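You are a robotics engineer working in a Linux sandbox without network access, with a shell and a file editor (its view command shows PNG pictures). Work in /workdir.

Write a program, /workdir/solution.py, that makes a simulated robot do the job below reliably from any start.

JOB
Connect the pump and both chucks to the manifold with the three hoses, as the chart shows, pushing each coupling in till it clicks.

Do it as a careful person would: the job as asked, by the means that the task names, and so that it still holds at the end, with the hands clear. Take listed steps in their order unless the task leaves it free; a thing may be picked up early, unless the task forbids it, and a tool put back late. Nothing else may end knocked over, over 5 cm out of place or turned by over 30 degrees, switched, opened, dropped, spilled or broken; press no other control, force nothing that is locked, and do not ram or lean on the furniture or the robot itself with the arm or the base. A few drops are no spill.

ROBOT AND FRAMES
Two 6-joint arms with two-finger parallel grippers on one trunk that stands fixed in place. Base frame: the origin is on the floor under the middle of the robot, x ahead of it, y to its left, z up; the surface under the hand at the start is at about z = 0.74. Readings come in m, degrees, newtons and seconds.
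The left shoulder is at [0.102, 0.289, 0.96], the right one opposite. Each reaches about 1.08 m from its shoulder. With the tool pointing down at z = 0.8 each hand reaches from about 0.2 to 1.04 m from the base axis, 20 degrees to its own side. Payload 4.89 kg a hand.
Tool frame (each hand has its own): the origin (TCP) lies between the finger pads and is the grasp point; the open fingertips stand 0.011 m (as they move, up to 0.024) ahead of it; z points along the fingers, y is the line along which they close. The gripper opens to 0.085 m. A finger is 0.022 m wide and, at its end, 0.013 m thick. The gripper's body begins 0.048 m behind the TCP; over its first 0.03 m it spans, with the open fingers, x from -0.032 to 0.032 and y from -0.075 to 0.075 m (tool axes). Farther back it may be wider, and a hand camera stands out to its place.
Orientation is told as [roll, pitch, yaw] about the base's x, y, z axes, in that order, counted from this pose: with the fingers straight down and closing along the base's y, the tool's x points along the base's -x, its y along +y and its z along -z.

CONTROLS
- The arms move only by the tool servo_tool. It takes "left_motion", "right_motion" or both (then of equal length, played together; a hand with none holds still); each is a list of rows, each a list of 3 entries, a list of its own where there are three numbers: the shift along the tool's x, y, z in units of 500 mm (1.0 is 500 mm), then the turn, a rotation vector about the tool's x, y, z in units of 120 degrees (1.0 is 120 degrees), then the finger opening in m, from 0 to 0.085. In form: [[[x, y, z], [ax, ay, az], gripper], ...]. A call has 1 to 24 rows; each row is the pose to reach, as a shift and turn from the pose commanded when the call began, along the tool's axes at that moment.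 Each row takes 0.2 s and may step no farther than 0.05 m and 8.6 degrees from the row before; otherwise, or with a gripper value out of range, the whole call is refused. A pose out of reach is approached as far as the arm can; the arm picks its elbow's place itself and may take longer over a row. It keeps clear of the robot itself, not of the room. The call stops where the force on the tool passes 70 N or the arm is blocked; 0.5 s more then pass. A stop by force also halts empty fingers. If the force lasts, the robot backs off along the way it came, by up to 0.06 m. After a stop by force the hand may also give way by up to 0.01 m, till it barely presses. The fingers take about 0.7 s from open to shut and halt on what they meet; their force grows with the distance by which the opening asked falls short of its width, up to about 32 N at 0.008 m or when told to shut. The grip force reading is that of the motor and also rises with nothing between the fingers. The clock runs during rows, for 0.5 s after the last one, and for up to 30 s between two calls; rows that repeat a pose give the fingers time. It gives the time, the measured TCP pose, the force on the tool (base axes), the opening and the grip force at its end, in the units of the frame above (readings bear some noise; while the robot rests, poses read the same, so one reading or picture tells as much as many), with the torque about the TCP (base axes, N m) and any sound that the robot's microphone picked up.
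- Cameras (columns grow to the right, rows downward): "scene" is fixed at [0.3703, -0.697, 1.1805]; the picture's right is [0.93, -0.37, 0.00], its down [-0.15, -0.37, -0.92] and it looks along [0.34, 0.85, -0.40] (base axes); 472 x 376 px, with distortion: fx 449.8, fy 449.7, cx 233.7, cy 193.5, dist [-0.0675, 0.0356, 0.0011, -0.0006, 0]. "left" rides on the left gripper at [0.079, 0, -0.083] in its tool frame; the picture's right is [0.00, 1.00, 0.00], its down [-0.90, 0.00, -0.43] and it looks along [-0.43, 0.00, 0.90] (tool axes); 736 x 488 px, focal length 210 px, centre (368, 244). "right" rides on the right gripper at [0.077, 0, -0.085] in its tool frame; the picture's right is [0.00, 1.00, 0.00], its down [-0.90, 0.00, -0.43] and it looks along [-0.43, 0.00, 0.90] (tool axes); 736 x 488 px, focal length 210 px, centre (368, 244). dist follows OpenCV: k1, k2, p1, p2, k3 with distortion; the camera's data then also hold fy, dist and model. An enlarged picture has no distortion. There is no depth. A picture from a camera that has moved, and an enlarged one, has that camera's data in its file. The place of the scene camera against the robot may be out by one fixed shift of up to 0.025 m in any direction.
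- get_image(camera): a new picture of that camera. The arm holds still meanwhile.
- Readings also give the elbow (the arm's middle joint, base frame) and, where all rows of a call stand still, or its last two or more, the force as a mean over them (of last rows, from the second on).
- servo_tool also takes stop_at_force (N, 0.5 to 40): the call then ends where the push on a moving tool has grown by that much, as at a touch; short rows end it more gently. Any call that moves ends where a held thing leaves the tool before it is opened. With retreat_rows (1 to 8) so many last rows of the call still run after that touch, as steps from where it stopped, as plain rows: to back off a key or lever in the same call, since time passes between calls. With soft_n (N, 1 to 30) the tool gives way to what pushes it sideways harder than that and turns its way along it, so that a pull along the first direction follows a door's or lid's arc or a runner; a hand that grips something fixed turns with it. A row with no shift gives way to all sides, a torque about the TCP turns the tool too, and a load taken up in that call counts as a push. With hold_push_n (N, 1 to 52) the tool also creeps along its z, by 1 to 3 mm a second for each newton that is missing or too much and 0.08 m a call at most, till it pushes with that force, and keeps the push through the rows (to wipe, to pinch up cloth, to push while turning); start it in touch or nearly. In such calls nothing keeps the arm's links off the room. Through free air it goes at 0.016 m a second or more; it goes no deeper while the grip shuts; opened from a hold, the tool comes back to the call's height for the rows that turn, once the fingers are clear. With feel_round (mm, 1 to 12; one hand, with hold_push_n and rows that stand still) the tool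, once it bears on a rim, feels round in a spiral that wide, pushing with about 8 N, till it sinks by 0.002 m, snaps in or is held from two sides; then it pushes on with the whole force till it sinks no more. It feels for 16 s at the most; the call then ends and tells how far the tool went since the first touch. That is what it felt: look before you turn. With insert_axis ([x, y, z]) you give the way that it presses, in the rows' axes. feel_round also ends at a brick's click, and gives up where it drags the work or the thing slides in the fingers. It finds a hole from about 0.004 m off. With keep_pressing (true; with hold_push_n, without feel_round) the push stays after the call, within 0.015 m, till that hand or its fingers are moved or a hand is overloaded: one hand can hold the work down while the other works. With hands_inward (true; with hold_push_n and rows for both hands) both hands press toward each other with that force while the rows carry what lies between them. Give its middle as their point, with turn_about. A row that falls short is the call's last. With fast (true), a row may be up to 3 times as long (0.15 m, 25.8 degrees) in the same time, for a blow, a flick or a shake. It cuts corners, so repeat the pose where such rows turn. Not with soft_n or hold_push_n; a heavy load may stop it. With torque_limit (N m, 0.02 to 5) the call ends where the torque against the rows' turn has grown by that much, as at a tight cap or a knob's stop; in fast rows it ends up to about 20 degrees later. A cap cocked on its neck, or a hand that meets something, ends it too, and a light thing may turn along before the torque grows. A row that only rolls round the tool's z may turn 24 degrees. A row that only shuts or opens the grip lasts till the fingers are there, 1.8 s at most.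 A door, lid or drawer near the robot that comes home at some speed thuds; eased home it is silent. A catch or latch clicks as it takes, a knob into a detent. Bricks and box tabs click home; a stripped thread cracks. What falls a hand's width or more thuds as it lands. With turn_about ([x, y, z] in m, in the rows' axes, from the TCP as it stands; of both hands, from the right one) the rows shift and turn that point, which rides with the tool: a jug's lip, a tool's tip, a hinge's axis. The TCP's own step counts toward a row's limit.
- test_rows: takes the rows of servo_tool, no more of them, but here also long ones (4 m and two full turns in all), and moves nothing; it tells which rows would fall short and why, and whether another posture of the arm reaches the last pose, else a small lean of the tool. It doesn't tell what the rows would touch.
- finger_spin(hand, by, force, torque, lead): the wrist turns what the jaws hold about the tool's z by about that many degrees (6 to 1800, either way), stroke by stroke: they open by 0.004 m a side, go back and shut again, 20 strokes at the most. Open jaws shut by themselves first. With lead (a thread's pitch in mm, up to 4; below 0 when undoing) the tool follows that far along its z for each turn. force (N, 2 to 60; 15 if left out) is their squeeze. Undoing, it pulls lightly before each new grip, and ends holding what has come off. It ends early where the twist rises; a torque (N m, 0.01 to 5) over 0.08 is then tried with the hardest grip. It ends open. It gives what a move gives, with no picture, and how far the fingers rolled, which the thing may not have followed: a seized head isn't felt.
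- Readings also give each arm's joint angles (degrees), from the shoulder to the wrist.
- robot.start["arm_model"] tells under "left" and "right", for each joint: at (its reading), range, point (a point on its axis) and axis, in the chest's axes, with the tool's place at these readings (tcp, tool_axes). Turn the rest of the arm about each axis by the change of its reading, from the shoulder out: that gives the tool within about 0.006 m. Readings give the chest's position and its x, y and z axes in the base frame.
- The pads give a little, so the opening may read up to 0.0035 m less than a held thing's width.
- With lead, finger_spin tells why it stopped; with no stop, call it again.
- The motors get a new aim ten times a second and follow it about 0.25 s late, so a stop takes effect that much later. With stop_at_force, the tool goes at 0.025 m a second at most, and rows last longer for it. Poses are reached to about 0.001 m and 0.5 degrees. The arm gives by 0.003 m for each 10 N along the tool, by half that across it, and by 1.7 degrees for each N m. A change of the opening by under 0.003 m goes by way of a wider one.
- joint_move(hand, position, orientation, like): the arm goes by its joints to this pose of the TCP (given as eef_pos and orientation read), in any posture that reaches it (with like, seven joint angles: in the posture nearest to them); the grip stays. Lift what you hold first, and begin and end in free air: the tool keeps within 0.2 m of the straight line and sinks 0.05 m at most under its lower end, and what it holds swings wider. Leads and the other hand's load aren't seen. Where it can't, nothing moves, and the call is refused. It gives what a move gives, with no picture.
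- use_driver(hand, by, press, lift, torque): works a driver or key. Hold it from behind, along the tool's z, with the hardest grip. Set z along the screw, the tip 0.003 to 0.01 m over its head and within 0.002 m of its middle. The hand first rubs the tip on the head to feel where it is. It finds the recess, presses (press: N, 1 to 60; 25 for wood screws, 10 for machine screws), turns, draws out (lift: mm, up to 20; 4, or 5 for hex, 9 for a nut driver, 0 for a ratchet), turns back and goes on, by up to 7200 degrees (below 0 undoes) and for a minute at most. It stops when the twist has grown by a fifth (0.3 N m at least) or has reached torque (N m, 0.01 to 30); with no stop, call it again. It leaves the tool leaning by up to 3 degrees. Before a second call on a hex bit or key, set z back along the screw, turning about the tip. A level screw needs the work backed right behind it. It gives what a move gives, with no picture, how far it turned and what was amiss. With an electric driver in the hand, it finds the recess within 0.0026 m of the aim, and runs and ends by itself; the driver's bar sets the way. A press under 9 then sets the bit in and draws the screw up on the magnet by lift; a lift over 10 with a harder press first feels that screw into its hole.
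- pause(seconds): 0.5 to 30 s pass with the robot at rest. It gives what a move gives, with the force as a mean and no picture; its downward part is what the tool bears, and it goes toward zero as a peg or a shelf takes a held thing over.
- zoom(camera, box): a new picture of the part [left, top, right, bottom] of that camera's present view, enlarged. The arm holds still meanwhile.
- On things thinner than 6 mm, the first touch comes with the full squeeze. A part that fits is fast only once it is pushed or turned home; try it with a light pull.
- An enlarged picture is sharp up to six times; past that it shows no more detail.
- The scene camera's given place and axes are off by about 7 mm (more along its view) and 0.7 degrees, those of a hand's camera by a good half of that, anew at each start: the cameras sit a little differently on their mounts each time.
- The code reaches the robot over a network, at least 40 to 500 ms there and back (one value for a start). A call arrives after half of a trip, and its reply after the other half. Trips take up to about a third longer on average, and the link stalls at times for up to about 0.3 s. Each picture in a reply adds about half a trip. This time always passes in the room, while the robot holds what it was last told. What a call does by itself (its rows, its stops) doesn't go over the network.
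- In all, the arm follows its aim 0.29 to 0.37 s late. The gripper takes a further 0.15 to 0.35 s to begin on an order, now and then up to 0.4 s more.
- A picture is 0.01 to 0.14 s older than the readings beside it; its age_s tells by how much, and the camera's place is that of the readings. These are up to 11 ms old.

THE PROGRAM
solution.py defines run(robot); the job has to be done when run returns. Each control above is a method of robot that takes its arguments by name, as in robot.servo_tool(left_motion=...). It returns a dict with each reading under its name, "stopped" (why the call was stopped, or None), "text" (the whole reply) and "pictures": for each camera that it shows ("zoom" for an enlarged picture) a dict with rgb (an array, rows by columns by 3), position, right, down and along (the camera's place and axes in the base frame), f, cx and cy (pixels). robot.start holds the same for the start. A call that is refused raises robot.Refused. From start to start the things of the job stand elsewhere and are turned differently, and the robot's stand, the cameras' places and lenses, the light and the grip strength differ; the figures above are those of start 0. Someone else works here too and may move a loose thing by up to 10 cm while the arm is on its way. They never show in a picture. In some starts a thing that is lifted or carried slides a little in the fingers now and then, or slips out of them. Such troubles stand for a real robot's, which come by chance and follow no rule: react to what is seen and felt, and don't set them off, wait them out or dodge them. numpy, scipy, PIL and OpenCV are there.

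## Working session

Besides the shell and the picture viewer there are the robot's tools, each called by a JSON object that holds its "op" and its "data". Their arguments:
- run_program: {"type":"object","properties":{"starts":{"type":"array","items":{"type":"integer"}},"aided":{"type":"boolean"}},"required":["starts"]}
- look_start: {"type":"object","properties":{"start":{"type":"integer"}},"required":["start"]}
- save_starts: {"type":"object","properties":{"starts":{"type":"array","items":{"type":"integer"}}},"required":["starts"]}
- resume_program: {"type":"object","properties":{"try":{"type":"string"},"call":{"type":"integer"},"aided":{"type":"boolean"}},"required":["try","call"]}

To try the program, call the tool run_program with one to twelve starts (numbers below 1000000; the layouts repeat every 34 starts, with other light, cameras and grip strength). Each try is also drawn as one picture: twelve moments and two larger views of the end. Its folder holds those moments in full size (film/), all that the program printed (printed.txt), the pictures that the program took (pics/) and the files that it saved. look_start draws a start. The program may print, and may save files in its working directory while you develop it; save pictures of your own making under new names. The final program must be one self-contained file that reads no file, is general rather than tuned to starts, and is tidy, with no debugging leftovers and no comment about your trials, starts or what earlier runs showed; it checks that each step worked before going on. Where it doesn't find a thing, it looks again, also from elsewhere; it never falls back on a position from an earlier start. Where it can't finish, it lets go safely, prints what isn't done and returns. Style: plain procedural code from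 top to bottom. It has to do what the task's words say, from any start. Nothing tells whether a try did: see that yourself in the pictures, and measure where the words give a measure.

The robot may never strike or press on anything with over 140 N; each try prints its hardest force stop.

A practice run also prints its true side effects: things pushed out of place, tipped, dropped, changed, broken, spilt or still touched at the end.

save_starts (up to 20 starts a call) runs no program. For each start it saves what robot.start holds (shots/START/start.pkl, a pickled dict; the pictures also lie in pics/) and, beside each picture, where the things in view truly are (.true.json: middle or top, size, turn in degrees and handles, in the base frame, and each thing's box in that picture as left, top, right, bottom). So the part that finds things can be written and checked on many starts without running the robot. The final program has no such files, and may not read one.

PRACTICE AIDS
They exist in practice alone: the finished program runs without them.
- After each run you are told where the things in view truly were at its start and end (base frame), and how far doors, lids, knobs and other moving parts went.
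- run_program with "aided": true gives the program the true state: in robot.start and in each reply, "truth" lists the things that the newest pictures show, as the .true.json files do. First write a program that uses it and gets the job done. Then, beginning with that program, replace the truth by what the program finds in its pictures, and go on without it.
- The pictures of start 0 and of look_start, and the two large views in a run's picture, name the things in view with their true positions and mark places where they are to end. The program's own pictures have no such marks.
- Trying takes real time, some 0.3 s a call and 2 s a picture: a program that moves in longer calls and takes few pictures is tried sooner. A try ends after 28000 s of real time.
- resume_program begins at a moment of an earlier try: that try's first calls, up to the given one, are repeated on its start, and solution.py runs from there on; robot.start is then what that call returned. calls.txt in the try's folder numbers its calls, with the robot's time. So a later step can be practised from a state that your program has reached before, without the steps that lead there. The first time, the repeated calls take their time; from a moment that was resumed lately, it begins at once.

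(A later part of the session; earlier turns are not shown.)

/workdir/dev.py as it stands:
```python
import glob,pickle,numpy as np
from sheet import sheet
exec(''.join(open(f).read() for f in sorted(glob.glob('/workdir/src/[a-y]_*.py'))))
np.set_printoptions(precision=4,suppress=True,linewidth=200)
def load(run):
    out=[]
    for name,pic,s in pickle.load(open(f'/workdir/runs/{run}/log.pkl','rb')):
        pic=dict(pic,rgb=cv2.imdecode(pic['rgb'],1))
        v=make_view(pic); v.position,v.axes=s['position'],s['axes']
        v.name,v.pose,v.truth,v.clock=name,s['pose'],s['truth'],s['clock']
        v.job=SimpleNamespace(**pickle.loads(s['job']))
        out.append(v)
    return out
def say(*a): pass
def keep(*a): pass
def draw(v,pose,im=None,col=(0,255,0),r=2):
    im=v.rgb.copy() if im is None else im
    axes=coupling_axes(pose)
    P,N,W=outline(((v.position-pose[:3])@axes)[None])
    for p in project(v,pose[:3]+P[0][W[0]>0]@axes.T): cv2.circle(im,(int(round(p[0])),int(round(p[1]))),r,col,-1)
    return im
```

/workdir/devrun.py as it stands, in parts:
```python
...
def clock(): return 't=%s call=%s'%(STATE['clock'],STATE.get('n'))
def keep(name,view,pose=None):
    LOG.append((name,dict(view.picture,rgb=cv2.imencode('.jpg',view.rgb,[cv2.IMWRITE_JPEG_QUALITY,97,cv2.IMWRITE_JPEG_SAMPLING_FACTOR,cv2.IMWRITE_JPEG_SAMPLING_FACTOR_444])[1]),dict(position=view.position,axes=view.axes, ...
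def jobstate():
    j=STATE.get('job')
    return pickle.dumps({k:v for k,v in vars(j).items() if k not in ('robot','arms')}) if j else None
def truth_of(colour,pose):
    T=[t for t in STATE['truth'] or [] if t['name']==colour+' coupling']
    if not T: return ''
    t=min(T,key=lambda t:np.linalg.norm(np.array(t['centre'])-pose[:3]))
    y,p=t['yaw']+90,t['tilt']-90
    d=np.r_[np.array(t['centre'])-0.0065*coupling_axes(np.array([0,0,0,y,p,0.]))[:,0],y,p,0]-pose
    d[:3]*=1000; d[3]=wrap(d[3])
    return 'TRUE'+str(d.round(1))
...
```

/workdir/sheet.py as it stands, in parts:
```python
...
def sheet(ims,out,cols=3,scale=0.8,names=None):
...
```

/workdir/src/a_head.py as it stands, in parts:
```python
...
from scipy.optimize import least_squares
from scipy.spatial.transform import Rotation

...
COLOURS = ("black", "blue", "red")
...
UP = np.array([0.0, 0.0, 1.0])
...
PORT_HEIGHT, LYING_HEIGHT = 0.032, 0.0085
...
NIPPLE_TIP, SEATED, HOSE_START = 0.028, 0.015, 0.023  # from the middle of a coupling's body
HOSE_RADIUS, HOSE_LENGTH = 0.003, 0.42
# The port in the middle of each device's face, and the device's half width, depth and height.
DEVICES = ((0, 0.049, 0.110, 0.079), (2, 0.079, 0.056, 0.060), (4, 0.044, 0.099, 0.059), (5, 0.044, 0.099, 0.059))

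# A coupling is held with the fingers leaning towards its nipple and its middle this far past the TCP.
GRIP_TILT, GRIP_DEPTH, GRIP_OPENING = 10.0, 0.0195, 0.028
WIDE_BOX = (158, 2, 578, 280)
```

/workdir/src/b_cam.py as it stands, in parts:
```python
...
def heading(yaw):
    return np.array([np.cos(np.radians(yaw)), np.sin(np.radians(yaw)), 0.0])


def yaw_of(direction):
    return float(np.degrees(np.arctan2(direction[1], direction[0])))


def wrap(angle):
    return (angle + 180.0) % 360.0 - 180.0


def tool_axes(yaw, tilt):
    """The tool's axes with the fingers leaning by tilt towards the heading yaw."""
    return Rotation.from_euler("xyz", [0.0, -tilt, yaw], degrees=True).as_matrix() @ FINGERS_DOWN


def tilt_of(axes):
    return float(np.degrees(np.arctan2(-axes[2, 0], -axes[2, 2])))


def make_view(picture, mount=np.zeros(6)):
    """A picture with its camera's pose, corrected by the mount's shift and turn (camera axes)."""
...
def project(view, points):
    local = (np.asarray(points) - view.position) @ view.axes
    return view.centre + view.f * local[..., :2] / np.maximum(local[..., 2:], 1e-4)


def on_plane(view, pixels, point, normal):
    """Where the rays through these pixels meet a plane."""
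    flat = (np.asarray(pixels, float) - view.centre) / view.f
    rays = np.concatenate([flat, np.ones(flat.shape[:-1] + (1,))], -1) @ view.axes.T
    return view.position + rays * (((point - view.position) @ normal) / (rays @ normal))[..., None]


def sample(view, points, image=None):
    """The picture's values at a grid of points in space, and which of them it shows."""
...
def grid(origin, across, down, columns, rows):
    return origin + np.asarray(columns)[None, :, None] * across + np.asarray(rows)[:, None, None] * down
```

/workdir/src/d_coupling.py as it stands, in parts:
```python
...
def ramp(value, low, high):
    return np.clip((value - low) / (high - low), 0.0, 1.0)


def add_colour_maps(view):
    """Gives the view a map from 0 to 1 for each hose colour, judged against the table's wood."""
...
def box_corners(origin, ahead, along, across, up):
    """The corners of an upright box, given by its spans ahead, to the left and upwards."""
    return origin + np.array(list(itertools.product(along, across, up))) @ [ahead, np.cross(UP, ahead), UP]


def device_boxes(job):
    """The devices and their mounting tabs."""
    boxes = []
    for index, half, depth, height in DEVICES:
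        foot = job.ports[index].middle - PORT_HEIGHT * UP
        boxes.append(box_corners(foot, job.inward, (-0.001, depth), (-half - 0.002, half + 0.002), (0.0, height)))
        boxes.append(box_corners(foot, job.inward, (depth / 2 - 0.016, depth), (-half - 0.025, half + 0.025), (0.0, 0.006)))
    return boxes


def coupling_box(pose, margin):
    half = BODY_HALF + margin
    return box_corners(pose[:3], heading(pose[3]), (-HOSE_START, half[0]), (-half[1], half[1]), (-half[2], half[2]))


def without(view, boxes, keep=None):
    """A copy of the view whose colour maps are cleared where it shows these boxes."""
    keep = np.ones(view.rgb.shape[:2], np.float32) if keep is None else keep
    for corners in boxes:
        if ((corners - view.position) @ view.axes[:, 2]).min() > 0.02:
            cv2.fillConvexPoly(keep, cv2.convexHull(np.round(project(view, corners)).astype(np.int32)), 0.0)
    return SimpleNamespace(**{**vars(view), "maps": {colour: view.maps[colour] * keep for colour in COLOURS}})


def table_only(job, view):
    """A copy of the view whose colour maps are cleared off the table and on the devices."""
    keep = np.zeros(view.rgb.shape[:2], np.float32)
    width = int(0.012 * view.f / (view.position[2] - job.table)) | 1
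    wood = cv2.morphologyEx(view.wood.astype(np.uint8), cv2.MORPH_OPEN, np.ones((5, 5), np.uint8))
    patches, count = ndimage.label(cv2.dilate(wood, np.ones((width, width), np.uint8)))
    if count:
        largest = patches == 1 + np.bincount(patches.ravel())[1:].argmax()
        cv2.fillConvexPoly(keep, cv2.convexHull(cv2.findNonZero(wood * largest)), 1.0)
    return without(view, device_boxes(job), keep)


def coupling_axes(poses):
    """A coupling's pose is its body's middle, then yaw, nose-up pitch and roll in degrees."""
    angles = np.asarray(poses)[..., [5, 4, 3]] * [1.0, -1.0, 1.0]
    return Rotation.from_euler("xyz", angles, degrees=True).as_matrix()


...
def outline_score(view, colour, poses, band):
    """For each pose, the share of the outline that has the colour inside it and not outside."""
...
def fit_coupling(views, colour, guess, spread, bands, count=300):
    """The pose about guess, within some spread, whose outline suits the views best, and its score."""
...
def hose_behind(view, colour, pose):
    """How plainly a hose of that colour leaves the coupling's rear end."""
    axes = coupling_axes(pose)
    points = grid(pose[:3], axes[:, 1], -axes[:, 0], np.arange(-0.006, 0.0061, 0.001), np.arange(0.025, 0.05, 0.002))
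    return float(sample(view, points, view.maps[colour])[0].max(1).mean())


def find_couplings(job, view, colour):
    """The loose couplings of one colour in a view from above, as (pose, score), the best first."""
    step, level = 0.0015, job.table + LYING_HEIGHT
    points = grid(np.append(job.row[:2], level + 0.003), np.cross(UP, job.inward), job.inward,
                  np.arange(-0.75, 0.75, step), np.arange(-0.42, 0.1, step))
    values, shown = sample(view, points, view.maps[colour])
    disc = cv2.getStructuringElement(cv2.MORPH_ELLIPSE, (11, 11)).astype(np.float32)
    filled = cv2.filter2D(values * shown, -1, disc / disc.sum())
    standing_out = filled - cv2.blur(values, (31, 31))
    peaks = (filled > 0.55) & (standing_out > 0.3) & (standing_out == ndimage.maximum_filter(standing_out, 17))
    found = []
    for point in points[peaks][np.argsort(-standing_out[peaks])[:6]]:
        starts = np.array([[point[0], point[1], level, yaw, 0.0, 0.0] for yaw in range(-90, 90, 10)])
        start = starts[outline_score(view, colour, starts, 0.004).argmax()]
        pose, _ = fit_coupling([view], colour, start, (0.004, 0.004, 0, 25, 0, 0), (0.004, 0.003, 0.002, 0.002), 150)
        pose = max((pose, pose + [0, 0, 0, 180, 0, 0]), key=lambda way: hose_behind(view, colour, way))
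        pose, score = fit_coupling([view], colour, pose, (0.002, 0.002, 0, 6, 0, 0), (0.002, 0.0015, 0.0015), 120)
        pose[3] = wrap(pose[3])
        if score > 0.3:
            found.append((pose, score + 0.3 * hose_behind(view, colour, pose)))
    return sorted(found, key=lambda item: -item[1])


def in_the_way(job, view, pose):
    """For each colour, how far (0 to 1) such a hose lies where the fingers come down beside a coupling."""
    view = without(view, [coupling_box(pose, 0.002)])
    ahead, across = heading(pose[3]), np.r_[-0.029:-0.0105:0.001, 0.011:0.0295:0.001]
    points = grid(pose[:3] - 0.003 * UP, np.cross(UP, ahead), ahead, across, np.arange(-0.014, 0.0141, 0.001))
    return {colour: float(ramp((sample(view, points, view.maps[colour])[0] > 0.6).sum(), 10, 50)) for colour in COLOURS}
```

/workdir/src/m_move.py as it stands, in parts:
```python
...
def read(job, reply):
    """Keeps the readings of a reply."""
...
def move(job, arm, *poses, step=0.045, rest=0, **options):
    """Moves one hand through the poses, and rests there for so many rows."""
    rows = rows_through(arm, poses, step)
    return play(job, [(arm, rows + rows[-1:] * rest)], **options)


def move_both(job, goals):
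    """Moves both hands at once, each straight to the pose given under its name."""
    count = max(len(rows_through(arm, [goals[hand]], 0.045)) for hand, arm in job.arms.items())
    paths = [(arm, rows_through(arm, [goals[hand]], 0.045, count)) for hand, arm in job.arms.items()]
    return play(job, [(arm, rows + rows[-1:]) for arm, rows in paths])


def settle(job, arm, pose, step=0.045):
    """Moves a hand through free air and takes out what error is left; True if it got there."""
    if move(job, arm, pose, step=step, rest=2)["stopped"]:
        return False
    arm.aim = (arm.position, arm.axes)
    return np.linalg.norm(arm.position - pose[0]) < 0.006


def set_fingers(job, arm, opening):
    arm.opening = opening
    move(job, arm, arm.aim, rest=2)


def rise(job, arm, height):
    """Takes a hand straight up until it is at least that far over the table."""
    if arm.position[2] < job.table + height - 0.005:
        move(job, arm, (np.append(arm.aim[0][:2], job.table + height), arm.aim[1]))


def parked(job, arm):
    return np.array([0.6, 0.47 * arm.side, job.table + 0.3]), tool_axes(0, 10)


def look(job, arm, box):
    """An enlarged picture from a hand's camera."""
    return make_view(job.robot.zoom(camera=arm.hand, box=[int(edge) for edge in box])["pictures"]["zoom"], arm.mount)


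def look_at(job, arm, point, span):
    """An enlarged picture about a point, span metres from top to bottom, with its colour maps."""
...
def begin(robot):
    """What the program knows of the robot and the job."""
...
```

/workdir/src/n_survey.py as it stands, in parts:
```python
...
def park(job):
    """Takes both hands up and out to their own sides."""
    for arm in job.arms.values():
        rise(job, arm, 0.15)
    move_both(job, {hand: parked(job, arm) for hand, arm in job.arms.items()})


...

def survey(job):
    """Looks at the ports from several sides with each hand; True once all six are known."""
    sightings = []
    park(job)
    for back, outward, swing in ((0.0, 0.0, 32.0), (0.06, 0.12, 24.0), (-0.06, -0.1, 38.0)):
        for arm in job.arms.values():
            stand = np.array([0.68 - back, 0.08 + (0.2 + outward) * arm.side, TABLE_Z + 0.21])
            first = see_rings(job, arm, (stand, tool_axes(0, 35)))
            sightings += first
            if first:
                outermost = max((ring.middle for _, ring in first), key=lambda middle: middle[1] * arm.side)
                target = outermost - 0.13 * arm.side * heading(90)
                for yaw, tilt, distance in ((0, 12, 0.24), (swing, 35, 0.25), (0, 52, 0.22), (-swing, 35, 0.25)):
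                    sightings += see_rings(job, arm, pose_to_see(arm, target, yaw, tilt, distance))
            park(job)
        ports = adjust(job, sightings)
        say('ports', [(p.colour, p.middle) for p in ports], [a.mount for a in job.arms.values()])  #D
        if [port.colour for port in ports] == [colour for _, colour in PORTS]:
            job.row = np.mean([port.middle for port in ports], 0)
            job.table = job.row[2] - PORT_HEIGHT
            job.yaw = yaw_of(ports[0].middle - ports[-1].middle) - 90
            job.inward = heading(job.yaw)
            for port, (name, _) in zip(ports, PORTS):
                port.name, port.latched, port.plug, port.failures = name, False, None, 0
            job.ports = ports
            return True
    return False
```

View /workdir/v/s.png

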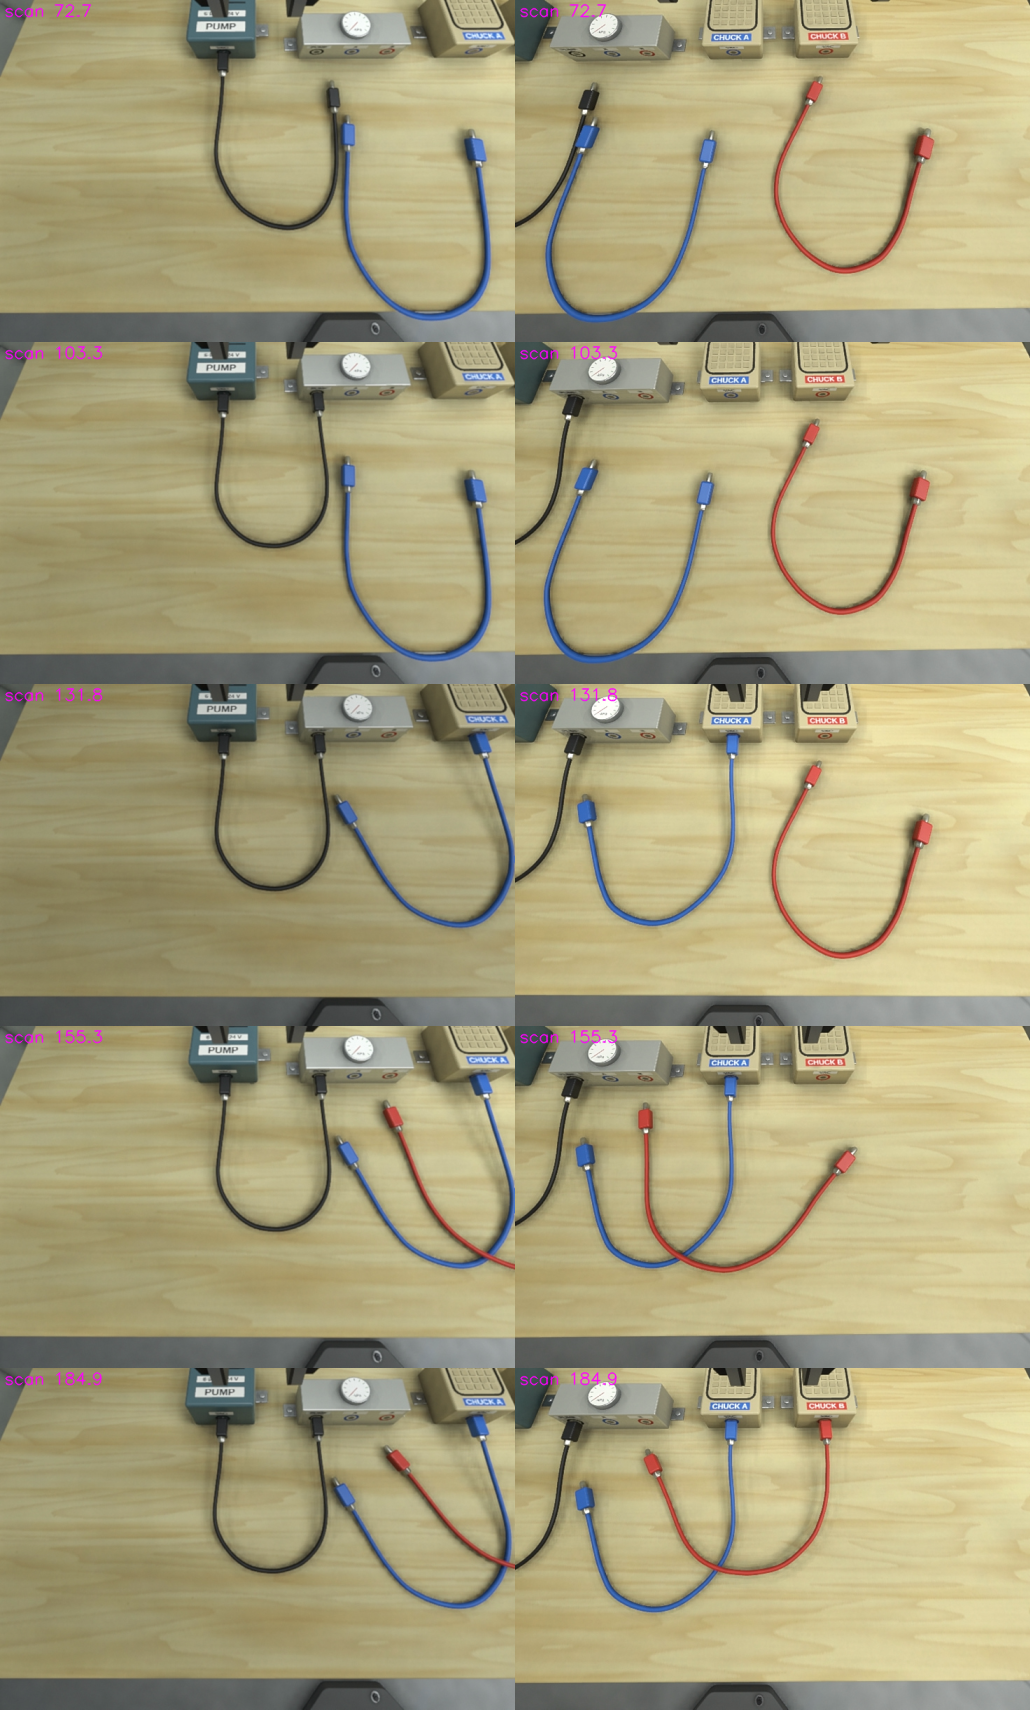

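```bash
cd /workdir && python3 - <<'E'
s=open('src/a_head.py').read()
s=s.replace('from scipy.spatial.transform','from scipy.spatial import cKDTree\nfrom scipy.spatial.transform')
a=s.index('PORTS = '); b=s.index('UP = ')
s=s[:a]+'''# For each hose colour, the names of its port on the manifold and of its port on another device.
CHART = {"black": ("manifold PUMP", "pump"), "blue": ("manifold A", "chuck A"), "red": ("manifold B", "chuck B")}
'''+s[b:]
a=s.index('# The port in the middle'); b=s.index('\n# A coupling is held')
s=s[:a]+'''# The half width, depth and height of each device, under the name of the port in the middle of its face.
DEVICES = {"pump": (0.049, 0.110, 0.079), "manifold A": (0.079, 0.056, 0.060),
           "chuck A": (0.044, 0.099, 0.059), "chuck B": (0.044, 0.099, 0.059)}
'''+s[b:]
s=s.replace('WIDE_BOX =','''# The half-open fingers' outer corners in the tool frame, from the tips upwards.
FINGER_EDGE = np.array([[0.012, 0.030, 0.024], [0.013, 0.032, -0.010], [0.015, 0.052, -0.028], [0.020, 0.064, -0.055]])
WIDE_BOX =''')
open('src/a_head.py','w').write(s)

s=open('src/n_survey.py').read()
a=s.index('        if [port.colour'); 
s=s[:a]+'''        if name_ports(ports):
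            job.ports, job.row = ports, np.mean([port.middle for port in ports], 0)
            job.table = job.row[2] - PORT_HEIGHT
            job.yaw = yaw_of(ports[0].middle - ports[-1].middle) - 90
            job.inward = heading(job.yaw)
            return True
    return False
'''
s=s.replace('''def survey(job):''','''def name_ports(ports):
    """Names the ports after the chart; False unless they are the six that it shows."""
    for port in ports:
        on_manifold = sum(np.linalg.norm(port.middle - other.middle) < 0.08 for other in ports) > 1
        port.name = CHART[port.colour][0 if on_manifold else 1]
        port.latched, port.plug, port.tries, port.misses = False, None, 0, 0
    return sorted(port.name for port in ports) == sorted(itertools.chain(*CHART.values()))


def survey(job):''')
open('src/n_survey.py','w').write(s)

s=open('src/m_move.py').read()
s=s.replace('''    """An enlarged picture from a hand's camera."""
    return make_view(job.robot.zoom(camera=arm.hand, box=[int(edge) for edge in box])["pictures"]["zoom"], arm.mount)
''','''    """An enlarged picture from a hand's camera."""
    view = make_view(job.robot.zoom(camera=arm.hand, box=[int(edge) for edge in box])["pictures"]["zoom"], arm.mount)
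    view.fingers = arm.position + np.array(list(itertools.product((-0.014, 0.014), (-0.062, 0.062), (-0.02, 0.026)))) @ arm.axes.T
    return view
''')
open('src/m_move.py','w').write(s)

s=open('src/d_coupling.py').read()
a=s.index('def device_boxes'); b=s.index('def coupling_box')
s=s[:a]+'''def device_boxes(job):
    """The devices and their mounting tabs."""
    boxes = []
    for port in job.ports:
        if port.name in DEVICES:
            half, depth, height = DEVICES[port.name]
            foot, tabs = port.middle - PORT_HEIGHT * UP, half + 0.025
            boxes.append(box_corners(foot, job.inward, (-0.001, depth), (-half - 0.002, half + 0.002), (0.0, height)))
            boxes.append(box_corners(foot, job.inward, (depth / 2 - 0.016, depth), (-tabs, tabs), (0.0, 0.006)))
    return boxes


'''+s[b:]
s=s.replace('''    return SimpleNamespace(**{**vars(view), "maps": {colour: view.maps[colour] * keep for colour in COLOURS}})''',
'''    maps = {colour: view.maps[colour] * keep for colour in COLOURS}
    return SimpleNamespace(**{**vars(view), "maps": {**maps, "table": keep}})''')
s=s.replace("cleared off the table and on the devices.","cleared off the table and on the devices and fingers.")
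s=s.replace("without(view, device_boxes(job), keep)","without(view, device_boxes(job) + [view.fingers], keep)")
a=s.index('def find_couplings')
s=s[:a]+'''def right_way_round(view, colour, pose):
    """The pose or its reverse, whichever has the hose at its rear and the bright ferrule in between."""
    ways = np.array([pose, pose + [0, 0, 0, 180, 0, 0]])
    merit = outline_score(view, colour, ways, 0.0015) + [0.3 * hose_behind(view, colour, way) for way in ways]
    return ways[merit.argmax()]


'''+s[a:]
s=s.replace('''        pose = max((pose, pose + [0, 0, 0, 180, 0, 0]), key=lambda way: hose_behind(view, colour, way))
''','''        pose = right_way_round(view, colour, pose)
''')
open('src/d_coupling.py','w').write(s)
E
cat > src/o_plan.py <<'E'


# ---------------------------------------------------------------- seeing how things lie

def at_port(job, port, gap=0.0):
    """The pose of a coupling in line with a port, that far out of its seat."""
    return np.concatenate([port.middle - (SEATED + gap) * job.inward, [job.yaw, 0.0, 0.0]])


def gap_to_seat(job, port, pose):
    return (at_port(job, port) - pose)[:3] @ job.inward


def plug_boxes(job):
    return [coupling_box(port.plug, 0.002) for port in job.ports if port.plug is not None]


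def scan(job, shift):
    """Takes a view of the table from above with each hand."""
    for arm in job.arms.values():
        rise(job, arm, 0.12)
    middle = np.append(job.row[:2], job.table + 0.32) - 0.09 * job.inward + shift
    move_both(job, {hand: (middle + 0.2 * arm.side * heading(90), tool_axes(0, 0)) for hand, arm in job.arms.items()})
    job.views = [add_colour_maps(look(job, arm, WIDE_BOX)) for arm in job.arms.values()]
    job.tables = [table_only(job, view) for view in job.views]
    for view in job.views: keep('scan', view)  #D


def nearest_view(views, point):
    return min(views, key=lambda view: np.linalg.norm(view.position - point))


def scanned(job, name, points):
    """One map of the last scan at a grid of points, each from the camera nearer to it."""
    left, right = (np.multiply(*sample(view, points, view.maps[name])) for view in job.tables)
    return np.where(points[..., 1] > np.mean([view.position[1] for view in job.tables]), left, right)


def follow_hose(job, colour, pose):
    """Places 0.01 m apart along the hose that leaves a coupling, as poses that head towards it."""
    view = nearest_view(job.tables, pose[:3])
    point = on_plane(view, project(view, pose[:3] - HOSE_START * heading(pose[3])), (job.table + 0.004) * UP, UP)
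    yaw, turns, course, unseen = pose[3], np.arange(-24, 25, 3), [], 0
    while len(course) < HOSE_LENGTH / 0.01 and unseen < 5:
        course.append(np.concatenate([point, [yaw, 0.0, 0.0]]))
        ways = np.array([heading(yaw + turn) for turn in turns])
        filled = scanned(job, colour, point - np.arange(0.004, 0.021, 0.002)[:, None] * ways[:, None]).mean(1)
        unseen = 0 if filled.max() > 0.25 else unseen + 1
        if not unseen:
            weights = np.maximum(filled - 0.004 * np.abs(turns) - 0.7 * filled.max(), 0.0) + 1e-6
            yaw += np.average(turns, weights=weights)
        point = point - 0.01 * heading(yaw)
    return np.array(course[:len(course) - unseen + 1])


def plug_in_port(job, view, port):
    """The pose of the coupling that a view shows in a port, or None."""
    view = SimpleNamespace(**{**vars(view), "maps": {**view.maps, "black": view.dark}})
    fits = [fit_coupling([view], port.colour, at_port(job, port, gap), (0.003, 0.001, 0.0005, 3, pitch, 0),
                         (0.003, 0.002, 0.0015, 0.001, 0.001), 150) for gap, pitch in ((0.001, 1), (0.008, 8))]
    pose, score = max(fits, key=lambda fit: fit[1])
    say('  plug', port.name, port.latched, '%.2f %.2f' % (score, hose_behind(view, port.colour, pose)), pose - at_port(job, port))  #D
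    return pose if score > 0.3 and hose_behind(view, port.colour, pose) > 0.4 else None


def couplings_on_table(job, colour, count):
    """The poses of at most that many loose couplings of a colour in the last scan, from left to right."""
    seen = [item for view in job.tables for item in find_couplings(job, without(view, plug_boxes(job)), colour)]
    say('  seen', colour, [(p[[0, 1, 3]].round(3), round(s, 2)) for p, s in seen])  #D
    poses = []
    for pose, score in sorted(seen, key=lambda item: -item[1]):
        if score > 0.5 and all(np.linalg.norm((pose - other)[:2]) > 0.025 for other in poses):
            poses.append(pose)
    return sorted(poses[:count], key=lambda pose: -pose[1])


def loose_ends(job):
    """The couplings that still have to be pushed in, each with its port and what lies in its way."""
    ends = [SimpleNamespace(pose=port.plug, port=port) for port in job.ports if port.plug is not None and not port.latched]
    for colour in COLOURS:
        free = [port for port in job.ports if port.colour == colour and port.plug is None]
        poses = couplings_on_table(job, colour, len(free)) if free else []
        if len(poses) == 1 and follow_hose(job, colour, poses[0])[-1, 3] < poses[0][3]:
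            free.reverse()
        ends += [SimpleNamespace(pose=pose, port=port) for pose, port in zip(poses, free)]
    for end in ends:
        end.hindered = in_the_way(job, nearest_view(job.tables, end.pose[:3]), end.pose)
    return ends


# ---------------------------------------------------------------- choosing what to do next

def hose_course(first, second):
    """Roughly how a hose would lie between couplings at these two poses, from nipple to nipple."""
    part = np.linspace(0.0, 1.0, 50)[:, None]
    ways = [heading(pose[3]) for pose in (first, second)]
    ends = [pose[:3] - HOSE_START * way for pose, way in zip((first, second), ways)]
    for bulge in np.arange(0.02, 0.4, 0.01):
        points = ((1 - part) ** 2 * ((1 + 2 * part) * ends[0] - 3 * part * bulge * ways[0])
                  + part ** 2 * ((3 - 2 * part) * ends[1] - 3 * (1 - part) * bulge * ways[1]))
        if np.linalg.norm(np.diff(points, axis=0), axis=1).sum() > HOSE_LENGTH:
            break
    return np.vstack([first[:3] + 0.01 * ways[0], points, second[:3] + 0.01 * ways[1]])[:, :2]


def next_end(job, ends):
    """The first of the order in which the fewest couplings get covered by hoses before their turn."""
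    cover = {}
    for colour in COLOURS:
        ports = [port for port in job.ports if port.colour == colour]
        own = [index for index, end in enumerate(ends) if end.port.colour == colour]
        cover[colour, ()] = [end.hindered[colour] for end in ends]
        for moved in [part for count in (1, 2) for part in itertools.combinations(own, count)]:
            lying = {ends[index].port.name: ends[index].pose for index in own if index not in moved}
            ports.sort(key=lambda port: port.name in lying)
            course = hose_course(*(lying.get(port.name, at_port(job, port)) for port in ports))
            gaps = [np.linalg.norm((course[:30] if end.port.colour == colour else course) - end.pose[:2], axis=1).min()
                    for end in ends]
            cover[colour, moved] = 0.7 * ramp(np.array(gaps), 0.075, 0.025)

    def cost(order):
        total = 0.0
        for place, index in enumerate(order):
            for colour in COLOURS:
                moved = tuple(sorted(other for other in order[:place] if ends[other].port.colour == colour))
                total += cover[colour, moved][index] * 0.9 ** place
            total += 0.02 * (place > 0 and ends[order[place - 1]].port.colour != ends[index].port.colour)
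        first = ends[order[0]].port
        begun = any(port.latched for port in job.ports if port.colour == first.colour)
        return total + 0.2 * max(0, first.tries - 2) - 0.03 * begun - 1.0 * (first.plug is not None)

    order = min(itertools.permutations(range(len(ends))), key=cost)
    say('  order', [ends[i].port.name for i in order], '%.2f' % cost(order), [(e.port.name, {k: round(v, 1) for k, v in e.hindered.items() if v}) for e in ends if max(e.hindered.values())])  #D
    return ends[order[0]]


def spare_reach(arm, pose):
    """How much farther an arm could stretch while it holds a coupling at this pose."""
    wrist = pose[:2] - 0.045 * heading(pose[3])[:2]
    return 0.92 - np.linalg.norm(wrist - arm.shoulder)


def best_arm(job, *poses):
    """The arm that reaches the first pose, and the others as well as may be."""
    able = [arm for arm in job.arms.values() if spare_reach(arm, poses[0]) > 0]
    return max(able or job.arms.values(), key=lambda arm: min(spare_reach(arm, pose) for pose in poses))


def fingers_fit(job, position, axes):
    """Whether the half-open fingers are clear of the devices with the tool at this pose."""
    points = np.array([edge * [x, y, 1] for edge in FINGER_EDGE for x in (-1, 1) for y in np.linspace(-1, 1, 5)])
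    level = np.column_stack([job.inward, np.cross(UP, job.inward), UP])
    points = (position + points @ axes.T) @ level
    return not any(((points > (box @ level).min(0)) & (points < (box @ level).max(0))).all(1).any()
                   for box in device_boxes(job))


def free_spot(job, colour, pose, course=(), sideways=1.0):
    """A place on the table near a pose, clear of the devices, the table's edge and the other hoses."""
    points = grid(np.append(pose[:2], job.table + 0.004), heading(90), heading(0), *[np.arange(-0.3, 0.3, 0.003)] * 2)
    taken = scanned(job, "table", points) < 0.5
    for other in COLOURS:
        if other != colour:
            taken |= scanned(job, other, points) > 0.7
    things = np.vstack([points[taken][:, :2], np.reshape(course, (-1, 6))[16:, :2]])
    spots = points[::3, ::3].reshape(-1, 3)
    room = cKDTree(things).query(spots[:, :2], distance_upper_bound=0.1)[0] if len(things) else 0.1
    ahead, aside = (spots - pose[:3]) @ heading(pose[3]), (spots - pose[:3]) @ heading(pose[3] + 90)
    cost = np.hypot(np.where(ahead > 0, 2 * sideways, 1.0) * ahead, sideways * aside) + 12.0 * np.maximum(0.0, 0.052 - room)
    cost += 5.0 * np.maximum(0.0, (spots - job.row) @ job.inward + 0.065)
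    return np.concatenate([spots[cost.argmin(), :2], [job.table + LYING_HEIGHT, pose[3], 0.0, 0.0]])
E
cat > src/p_work.py <<'E'


# ---------------------------------------------------------------- handling a coupling

def holding_pose(grip, pose, lift=0.0):
    """The tool's pose that puts a coupling, held with this grip, at a pose or that far above it."""
    axes = tool_axes(pose[3], grip.tilt + pose[4])
    return pose[:3] + lift * UP - axes @ grip.offset, axes


def held_pose(arm, grip):
    """Where the coupling in a hand is now."""
    return np.concatenate([arm.position + arm.axes @ grip.offset,
                           [yaw_of(arm.axes[:, 1]) - 90, tilt_of(arm.axes) - grip.tilt, 0.0]])


def grip_of(arm, pose):
    """The grip with which a hand holds a coupling that is at this pose."""
    return SimpleNamespace(offset=arm.axes.T @ (pose[:3] - arm.position) * [1, 0, 1], tilt=tilt_of(arm.axes) - pose[4])


def holds_coupling(arm):
    return 0.0125 < arm.width < 0.0195


def reach_over(job, arm, pose):
    """Takes one hand to a pose with its fingers half open, and the other out of its way."""
    arm.opening = GRIP_OPENING
    move_both(job, {hand: pose if other is arm else parked(job, other) for hand, other in job.arms.items()})


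def look_at_port(job, arm, port):
    """Looks closely for a coupling in a port, with a hand that is over it already."""
    rise(job, arm, 0.12)
    settle(job, arm, holding_pose(USUAL_GRIP, at_port(job, port, 0.01), 0.075))
    view = look_at(job, arm, at_port(job, port)[:3], 0.1)
    port.plug = plug_in_port(job, view, port)
    keep('port', view, port.plug)  #D


def look_at_end(job, arm, end):
    """Measures a lying coupling anew with a hand that is over it; False if it isn't there any more."""
    colour = end.port.colour
    for _ in range(3):
        settle(job, arm, holding_pose(USUAL_GRIP, end.pose, 0.075))
        table = table_only(job, look_at(job, arm, end.pose[:3], 0.13))
        view = without(table, plug_boxes(job))
        pose, _ = fit_coupling([view], colour, end.pose, (0.004, 0.004, 0, 8, 0, 0), (0.003, 0.002, 0.0015))
        pose, score = fit_coupling([view], colour, right_way_round(view, colour, pose), (0.002, 0.002, 0, 4, 0, 0),
                                   (0.001, 0.001, 0.0007), 200)
        say('  hover', pose[[0, 1, 3]], '%.2f' % score, (pose - end.pose)[[0, 1, 3]], {k: round(v, 1) for k, v in in_the_way(job, table, pose).items() if v}, truth_of(colour, pose)); keep('hover', view, pose)  #D
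        if score < 0.4:
            return False
        shift, end.pose, end.hindered = pose - end.pose, pose, in_the_way(job, table, pose)
        if abs(shift[3]) > 90:
            end.pose[3] = wrap(end.pose[3])
            return True
        if np.linalg.norm(shift[:3]) < 0.008 and abs(shift[3]) < 10:
            return True
    return False


def come_down(job, arm, pose):
    """Lowers the open fingers to a pose, feeling their way at last; returns how far short they ended."""
    position, axes = pose
    settle(job, arm, (position + 0.04 * UP, axes))
    move(job, arm, pose, step=0.005, stop_at_force=5)
    say('  down', '%.4f' % (arm.position[2] - position[2]), arm.force)  #D
    return arm.position[2] - position[2]


def pick_up(job, arm, pose):
    """Grips a coupling from above; returns the grip, or None with the fingers open again."""
    if come_down(job, arm, holding_pose(USUAL_GRIP, pose)) < 0.006:
        set_fingers(job, arm, 0.0)
        say('  closed', arm.width, arm.force)  #D
        if holds_coupling(arm):
            return grip_of(arm, pose)
        set_fingers(job, arm, GRIP_OPENING)
    return None


def carry(job, arm, grip, goal):
    """Carries the held coupling over a pose, clear of the devices and plugs; False if it fell out."""
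    start = held_pose(arm, grip)
    back = start.copy()
    back[:3] -= max(0.0, (start[:3] - job.row) @ job.inward + 0.06) * job.inward
    poses = [holding_pose(grip, start, 0.015)]
    poses += [holding_pose(grip, pose, job.row[2] + 0.028 - pose[2]) for pose in (back, goal)]
    reply = move(job, arm, *poses, step=0.025)
    say('  carried', arm.width, arm.force, reply['stopped'], reply.get('heard'))  #D
    return holds_coupling(arm) and not reply["stopped"]


def lay_down(job, arm, grip, colour):
    """Sets the held coupling on a free part of the table nearby."""
    spot = free_spot(job, colour, held_pose(arm, grip))
    say('  LAY', spot)  #D
    if carry(job, arm, grip, spot):
        position, axes = holding_pose(grip, spot, 0.001)
        position[2] = max(position[2], job.table + 0.028)
        move(job, arm, (position, axes), step=0.005, stop_at_force=4)


def see_grip(job, arm, colour, grip):
    """The grip as the hand's camera shows it, or None where that makes no sense."""
    expected = held_pose(arm, grip)
    view = look_at(job, arm, expected[:3], 0.065)
    view.maps["black"] = view.dark
    fits = [fit_coupling([view], colour, expected + np.append(slide * arm.axes[:, 2], [0, pitch, 0]),
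                         (0.001, 0.0005, 0.003, 0, 8, 0), (0.003, 0.002, 0.0015, 0.001, 0.001, 0.0006, 0.0006, 0.0004), 200)
            for slide, pitch in ((0.0, 0.0), (0.005, 12.0))]
    pose, score = fits[1] if fits[1][1] > fits[0][1] + 0.08 else fits[0]
    tips = [place[:3] + NIPPLE_TIP * coupling_axes(place)[:, 0] for place in (pose, expected)]
    say('  held', [((p - expected)[[0, 2, 4]].round(4), round(s, 2)) for p, s in fits], 'tip %.4f' % (tips[0] - tips[1])[2], truth_of(colour, expected)); keep('held', view, pose)  #D
    if score < 0.25:
        return None
    return grip if abs(tips[0][2] - tips[1][2]) < 0.0015 and abs(pose[4] - expected[4]) < 4 else grip_of(arm, pose)


def push_home(job, arm, grip, port):
    """Pushes the held coupling into its port and tries it with a light pull; True if it has latched."""
    position, axes = holding_pose(grip, at_port(job, port, -0.008))
    reply = move(job, arm, (position, axes), step=0.002, rest=1, stop_at_force=20)
    say('  push', '%.4f' % gap_to_seat(job, port, held_pose(arm, grip)), arm.force, bool(reply['stopped']), reply.get('heard'), arm.width)  #D
    if "snap" not in str(reply.get("heard")) and holds_coupling(arm):
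        move(job, arm, (arm.position - 0.002 * job.inward, axes))
        reply = move(job, arm, arm.aim, rest=3, hold_push_n=26, feel_round=4, insert_axis=(axes.T @ job.inward).tolist())
        say('  feel', '%.4f' % gap_to_seat(job, port, held_pose(arm, grip)), arm.force, reply['stopped'], reply.get('heard'), arm.width)  #D
    home = "snap" in str(reply.get("heard")) or gap_to_seat(job, port, held_pose(arm, grip)) < 0.003
    if not (home and holds_coupling(arm)):
        return False
    position = arm.position
    move(job, arm, (position - 0.0055 * job.inward, axes), step=0.003, rest=3)
    say('  pull', '%.4f' % ((position - arm.position) @ job.inward), arm.force)  #D
    if arm.force @ job.inward < 4.5:
        return False
    move(job, arm, (position - 0.0015 * job.inward, axes))
    return True


def plug_in(job, arm, grip, port):
    """Brings the held coupling into its port, or else lays it down to be gripped anew."""
    for _ in range(3):
        if gap_to_seat(job, port, held_pose(arm, grip)) > 0.016:
            settle(job, arm, holding_pose(grip, at_port(job, port, 0.05)), step=0.015)
            seen = holds_coupling(arm) and see_grip(job, arm, port.colour, grip)
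            grip = seen or grip
            if not seen or grip.offset[2] > GRIP_DEPTH + 0.006 or abs(grip.tilt - GRIP_TILT) > 8:
                break
            settle(job, arm, holding_pose(grip, at_port(job, port, 0.018)), step=0.015)
        move(job, arm, holding_pose(grip, at_port(job, port, min(0.016, gap_to_seat(job, port, held_pose(arm, grip))))))
        port.latched = push_home(job, arm, grip, port)
        if port.latched or not holds_coupling(arm):
            return
        move(job, arm, holding_pose(grip, at_port(job, port, 0.025)), step=0.003, stop_at_force=10)
        if gap_to_seat(job, port, held_pose(arm, grip)) < 0.02:
            return
    if holds_coupling(arm):
        lay_down(job, arm, grip, port.colour)


def draw_out(job, colour, pose, course):
    """Takes a hose near its coupling and draws that to a free place; False if there is no room for it."""
    across = np.r_[-0.029:-0.0075:0.002, 0.008:0.03:0.002]
    turn = np.clip(np.clip(pose[3], -45, 45) - pose[3], -70, 70)
    for index, place in enumerate(course[2:24], 2):
        beside = grid(place[:3], heading(place[3] + 90), heading(place[3]), across, np.arange(-0.013, 0.014, 0.002))
        yaw = min(wrap(place[3]) + np.array([-180, 0, 180]), key=lambda way: abs(way + turn / 2))
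        position = np.append(place[:2], job.table + 0.0255)
        if (scanned(job, "table", beside).min() > 0.5 and fingers_fit(job, position, tool_axes(yaw, 0))
                and sum((scanned(job, other, beside) > 0.7).sum() for other in COLOURS) < 4):
            break
    else:
        return False
    spot = free_spot(job, colour, pose, course, sideways=max(1.0, index / 5))
    if np.linalg.norm((spot - pose)[:2]) < 0.03:
        spot[:3] -= 0.03 * heading(pose[3])
    goal = spot[:3] + Rotation.from_euler("z", turn, degrees=True).apply(position - pose[:3])
    goal[2] = position[2] + 0.008
    arm = best_arm(job, place, np.append(goal, place[3:]))
    say('DRAW', colour, arm.hand, pose, index, place, 'to', spot, turn, clock())  #D
    reach_over(job, arm, (position + 0.1 * UP, tool_axes(yaw, 0)))
    if come_down(job, arm, (position, tool_axes(yaw, 0))) < 0.004:
        set_fingers(job, arm, 0.0)
        say('  hose', arm.width)  #D
        if 0.001 < arm.width < 0.009:
            move(job, arm, (position + 0.008 * UP, tool_axes(yaw, 0)), (goal, tool_axes(yaw + turn, 0)),
                 (goal - 0.005 * UP, tool_axes(yaw + turn, 0)), step=0.01, stop_at_force=10)
        set_fingers(job, arm, GRIP_OPENING)
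    return True


def easy_to_grip(job, end):
    return abs(end.pose[3]) < 120 and fingers_fit(job, *holding_pose(USUAL_GRIP, end.pose))


def connect(job, end):
    """One go at bringing a coupling into its port; the hand is empty afterwards."""
    port, lying = end.port, end.port.plug is None
    arm = best_arm(job, end.pose, at_port(job, port))
    say('CONNECT', port.name, arm.hand, end.pose, lying, clock())  #D
    port.tries, port.misses = port.tries + 1, port.misses + 1
    if lying:
        easy = easy_to_grip(job, end) and port.misses % 3 != 0
        if easy:
            reach_over(job, arm, holding_pose(USUAL_GRIP, end.pose, 0.11))
            if not look_at_end(job, arm, end):
                return
        if not (easy and easy_to_grip(job, end) and max(end.hindered.values()) < 0.5):
            rise(job, arm, 0.12)
            if draw_out(job, port.colour, end.pose, follow_hose(job, port.colour, end.pose)) or not easy:
                return
    else:
        reach_over(job, arm, holding_pose(USUAL_GRIP, end.pose, 0.11))
        look_at_port(job, arm, port)
        if port.plug is None:
            return
    grip = pick_up(job, arm, end.pose if lying else port.plug)
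    if grip is None:
        return
    port.misses = 0
    stage = at_port(job, port, 0.05)
    if spare_reach(arm, at_port(job, port)) < 0:
        stage[:2] = job.row[0] - 0.13, -0.03 * arm.side
        if carry(job, arm, grip, stage):
            lay_down(job, arm, grip, port.colour)
    elif not lying or carry(job, arm, grip, stage):
        plug_in(job, arm, grip, port)
    set_fingers(job, arm, GRIP_OPENING)
    if port.latched:
        port.plug = at_port(job, port)
    elif np.linalg.norm((held_pose(arm, grip) - at_port(job, port))[:3]) < 0.055:
        look_at_port(job, arm, port)
    else:
        port.plug = None
E
cat > src/y_run.py <<'E'


# ---------------------------------------------------------------- the job

def check_plugs(job):
    """Makes sure by eye that every coupling is seated; a doubtful one gets a closer look."""
    for port in job.ports:
        port.plug = plug_in_port(job, nearest_view(job.views, port.middle), port)
        if port.plug is None or gap_to_seat(job, port, port.plug) > 0.004:
            for arm in job.arms.values():
                rise(job, arm, 0.15)
            arm = best_arm(job, at_port(job, port))
            reach_over(job, arm, holding_pose(USUAL_GRIP, at_port(job, port), 0.11))
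            look_at_port(job, arm, port)
            port.latched = port.plug is not None and gap_to_seat(job, port, port.plug) < 0.005


def fetch_lost_end(job):
    """Follows a hose from its plugged end as far as it shows, and draws the rest into view."""
    for port, other in itertools.permutations(job.ports, 2):
        if port.colour == other.colour and port.plug is None and other.plug is not None:
            course = follow_hose(job, port.colour, other.plug)[::-1]
            course[:, 3] += wrap(course[0, 3] + 180) - course[0, 3]
            pose = course[0].copy()
            pose[:3] += (HOSE_START + np.clip(HOSE_LENGTH - 0.01 * len(course), 0.0, 0.15)) * heading(pose[3])
            if draw_out(job, port.colour, pose, course):
                return


def connect_all(job):
    """Works until every port shows its latched coupling, or there is nothing more to try."""
    shifts = np.array([[0, 0, 0], [-0.06, 0.1, -0.03], [0.02, -0.1, -0.03]])
    fruitless = 0
    for _ in range(45):
        scan(job, shifts[fruitless % len(shifts)])
        if all(port.latched for port in job.ports):
            check_plugs(job)
            if all(port.latched for port in job.ports):
                return
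            continue
        ends = loose_ends(job)
        fruitless = 0 if ends else fruitless + 1
        if ends:
            connect(job, next_end(job, ends))
        elif fruitless > 3 * len(shifts):
            return
        elif fruitless % len(shifts) == 0:
            fetch_lost_end(job)
        if sum(port.tries for port in job.ports) > 16: return  #D


def run(robot):
    job = begin(robot)
    if survey(job):
        connect_all(job)
    park(job)
    done = [port.name for port in job.ports if port.latched]
    missing = [name for name in itertools.chain(*CHART.values()) if name not in done]
    print("Not connected: " + ", ".join(missing) if missing else "All three hoses are connected.")
E
python3 - <<'E'
s=open('/workdir/src/a_head.py').read()
s=s.replace("GRIP_TILT, GRIP_DEPTH, GRIP_OPENING = 10.0, 0.0195, 0.028\n","GRIP_TILT, GRIP_DEPTH, GRIP_OPENING = 10.0, 0.0195, 0.028\nUSUAL_GRIP = SimpleNamespace(offset=np.array([0.0, 0.0, GRIP_DEPTH]), tilt=GRIP_TILT)\n")
open('/workdir/src/a_head.py','w').write(s)
s=open('/workdir/devrun.py').read()
s=s.replace("dict(position=view.position,","dict(fingers=view.fingers,position=view.position,").replace("('robot','arms')","('robot','arms','views','tables')")
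open('/workdir/devrun.py','w').write(s)
s=open('/workdir/dev.py').read()
s=s.replace("        v.name,","        v.fingers=s.get('fingers',v.position+np.array(list(itertools.product((0.065,0.095),(-0.062,0.062),(-0.063,-0.11)))))\n        v.name,")
open('/workdir/dev.py','w').write(s)
E
cat > t10.py <<'E'
import dev
from dev import *
import sys,time
dev.say=print
ims=[]
for run,ts in (('009_start1',(72.7,131.8,184.9)),('009_start8',(0,)),('009_start14',(0,)),('009_start0',(0,))):
    L=[v for v in load(run) if v.name=='scan']
    job=L[-1].job; job.views=[add_colour_maps(v) for v in L[-2:]]
    dev.say=lambda *a: print(*a[1:4],a[4][[0,4]],end=' | ')
    for p in job.ports: plug_in_port(job,nearest_view(job.views,p.middle),p)
    job.views=[add_colour_maps(v) for v in L[:2]]
    dev.say=lambda *a: print(a[3],end=' | ')
    for p in job.ports: plug_in_port(job,nearest_view(job.views,p.middle),p)
    print(); dev.say=lambda *a:None
    for t in ts:
        V=[v for v in L if v.clock==t] or L[:2]
        job=V[0].job
        for p in job.ports: p.tries=0; p.plug=at_port(job,p) if p.latched else None
        job.views=[add_colour_maps(v) for v in V]; job.tables=[table_only(job,v) for v in V]
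        t0=time.time(); ends=loose_ends(job)
        o=np.r_[job.row[:2]+[0.1,0.55],0.744]
        pts=grid(o,-heading(90),-heading(0),np.arange(0,1.1,0.0015),np.arange(0,0.48,0.0015))
        im=np.where((pts[...,1:2]>np.mean([v.position[1] for v in V])),sample(V[0],pts)[0],sample(V[1],pts)[0])
        im=np.ascontiguousarray((im*(0.6+0.4*scanned(job,'table',pts)[...,None])).astype(np.uint8))
        px=lambda p:(int((o[1]-p[1])/0.0015),int((o[0]-p[0])/0.0015))
        for e in ends:
            c=follow_hose(job,e.port.colour,e.pose)
            for p in c: cv2.circle(im,px(p),1,(0,255,0),-1)
            s=free_spot(job,e.port.colour,e.pose,c); cv2.line(im,px(e.pose),px(s),(255,0,255),2)
            cv2.putText(im,f'{len(c)} {easy_to_grip(job,e):d} {max(e.hindered.values()):.1f}',px(e.pose+[0.035,0.03,0,0,0,0]),0,0.4,(255,255,255))
        for p in job.ports:
            if p.latched:
                for q in follow_hose(job,p.colour,p.plug): cv2.circle(im,px(q),1,(255,255,0),-1)
        print('%.1fs'%(time.time()-t0)); ims.append(im)
sheet(ims,'v/s.png',cols=2,scale=1)
E
python3 t10.py
```

```text
pump True 0.42 0.76 [0.0025 0.4869] | manifold PUMP True 0.46 0.86 [ 0.0017 -0.0381] | manifold A True 0.50 0.92 [-0.0006  4.154 ] | manifold B True 0.52 0.94 [-0.0021 -0.0471] | chuck A True 0.58 0.89 [-0.0004 10.034 ] | chuck B True 0.53 0.94 [-0.0003 11.6823] | 0.22 0.00 | 0.09 0.00 | 0.02 0.00 | 0.07 0.00 | 0.03 0.00 | 0.10 0.00 | 
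3.4s
2.0s
2.0s
pump True 0.39 0.68 [ 0.0028 -0.3185] | manifold PUMP True 0.42 0.88 [-0.0022  3.9149] | manifold A True 0.43 0.87 [-0.0021  4.1008] | manifold B True 0.50 0.88 [-0.0016  1.2207] | chuck A True 0.59 0.90 [-0.0008 10.7164] | chuck B True 0.54 0.92 [-0.0009  9.1947] | 0.20 0.00 | 0.07 0.00 | 0.01 0.06 | 0.05 0.00 | 0.03 0.00 | 0.13 0.00 | 
3.3s
pump True 0.45 0.79 [ 0.0028 -0.0994] | manifold PUMP True 0.48 0.87 [0.0016 0.0826] | manifold A True 0.46 0.94 [-0.0008  3.7693] | manifold B True 0.67 0.99 [-0.0016  0.391 ] | chuck A True 0.61 0.97 [-0.001   5.4039] | chuck B True 0.55 0.99 [-0.0005  8.6763] | 0.22 0.00 | 0.09 0.00 | 0.03 0.00 | 0.14 0.00 | 0.06 0.22 | 0.13 0.00 | 
2.6s
pump True 0.44 0.88 [-0.0014  6.9832] | manifold PUMP True 0.51 0.94 [-0.0017  2.8659] | manifold A True 0.47 0.94 [-0.0004  3.9857] | manifold B True 0.64 1.00 [-0.0012  0.0984] | chuck A True 0.61 0.94 [-0.0004  6.4405] | chuck B True 0.55 0.98 [-0.0021  0.3313] | 0.23 0.00 | 0.11 0.00 | 0.02 0.00 | 0.13 0.00 | 0.06 0.00 | 0.14 0.00 | 
2.3s
```

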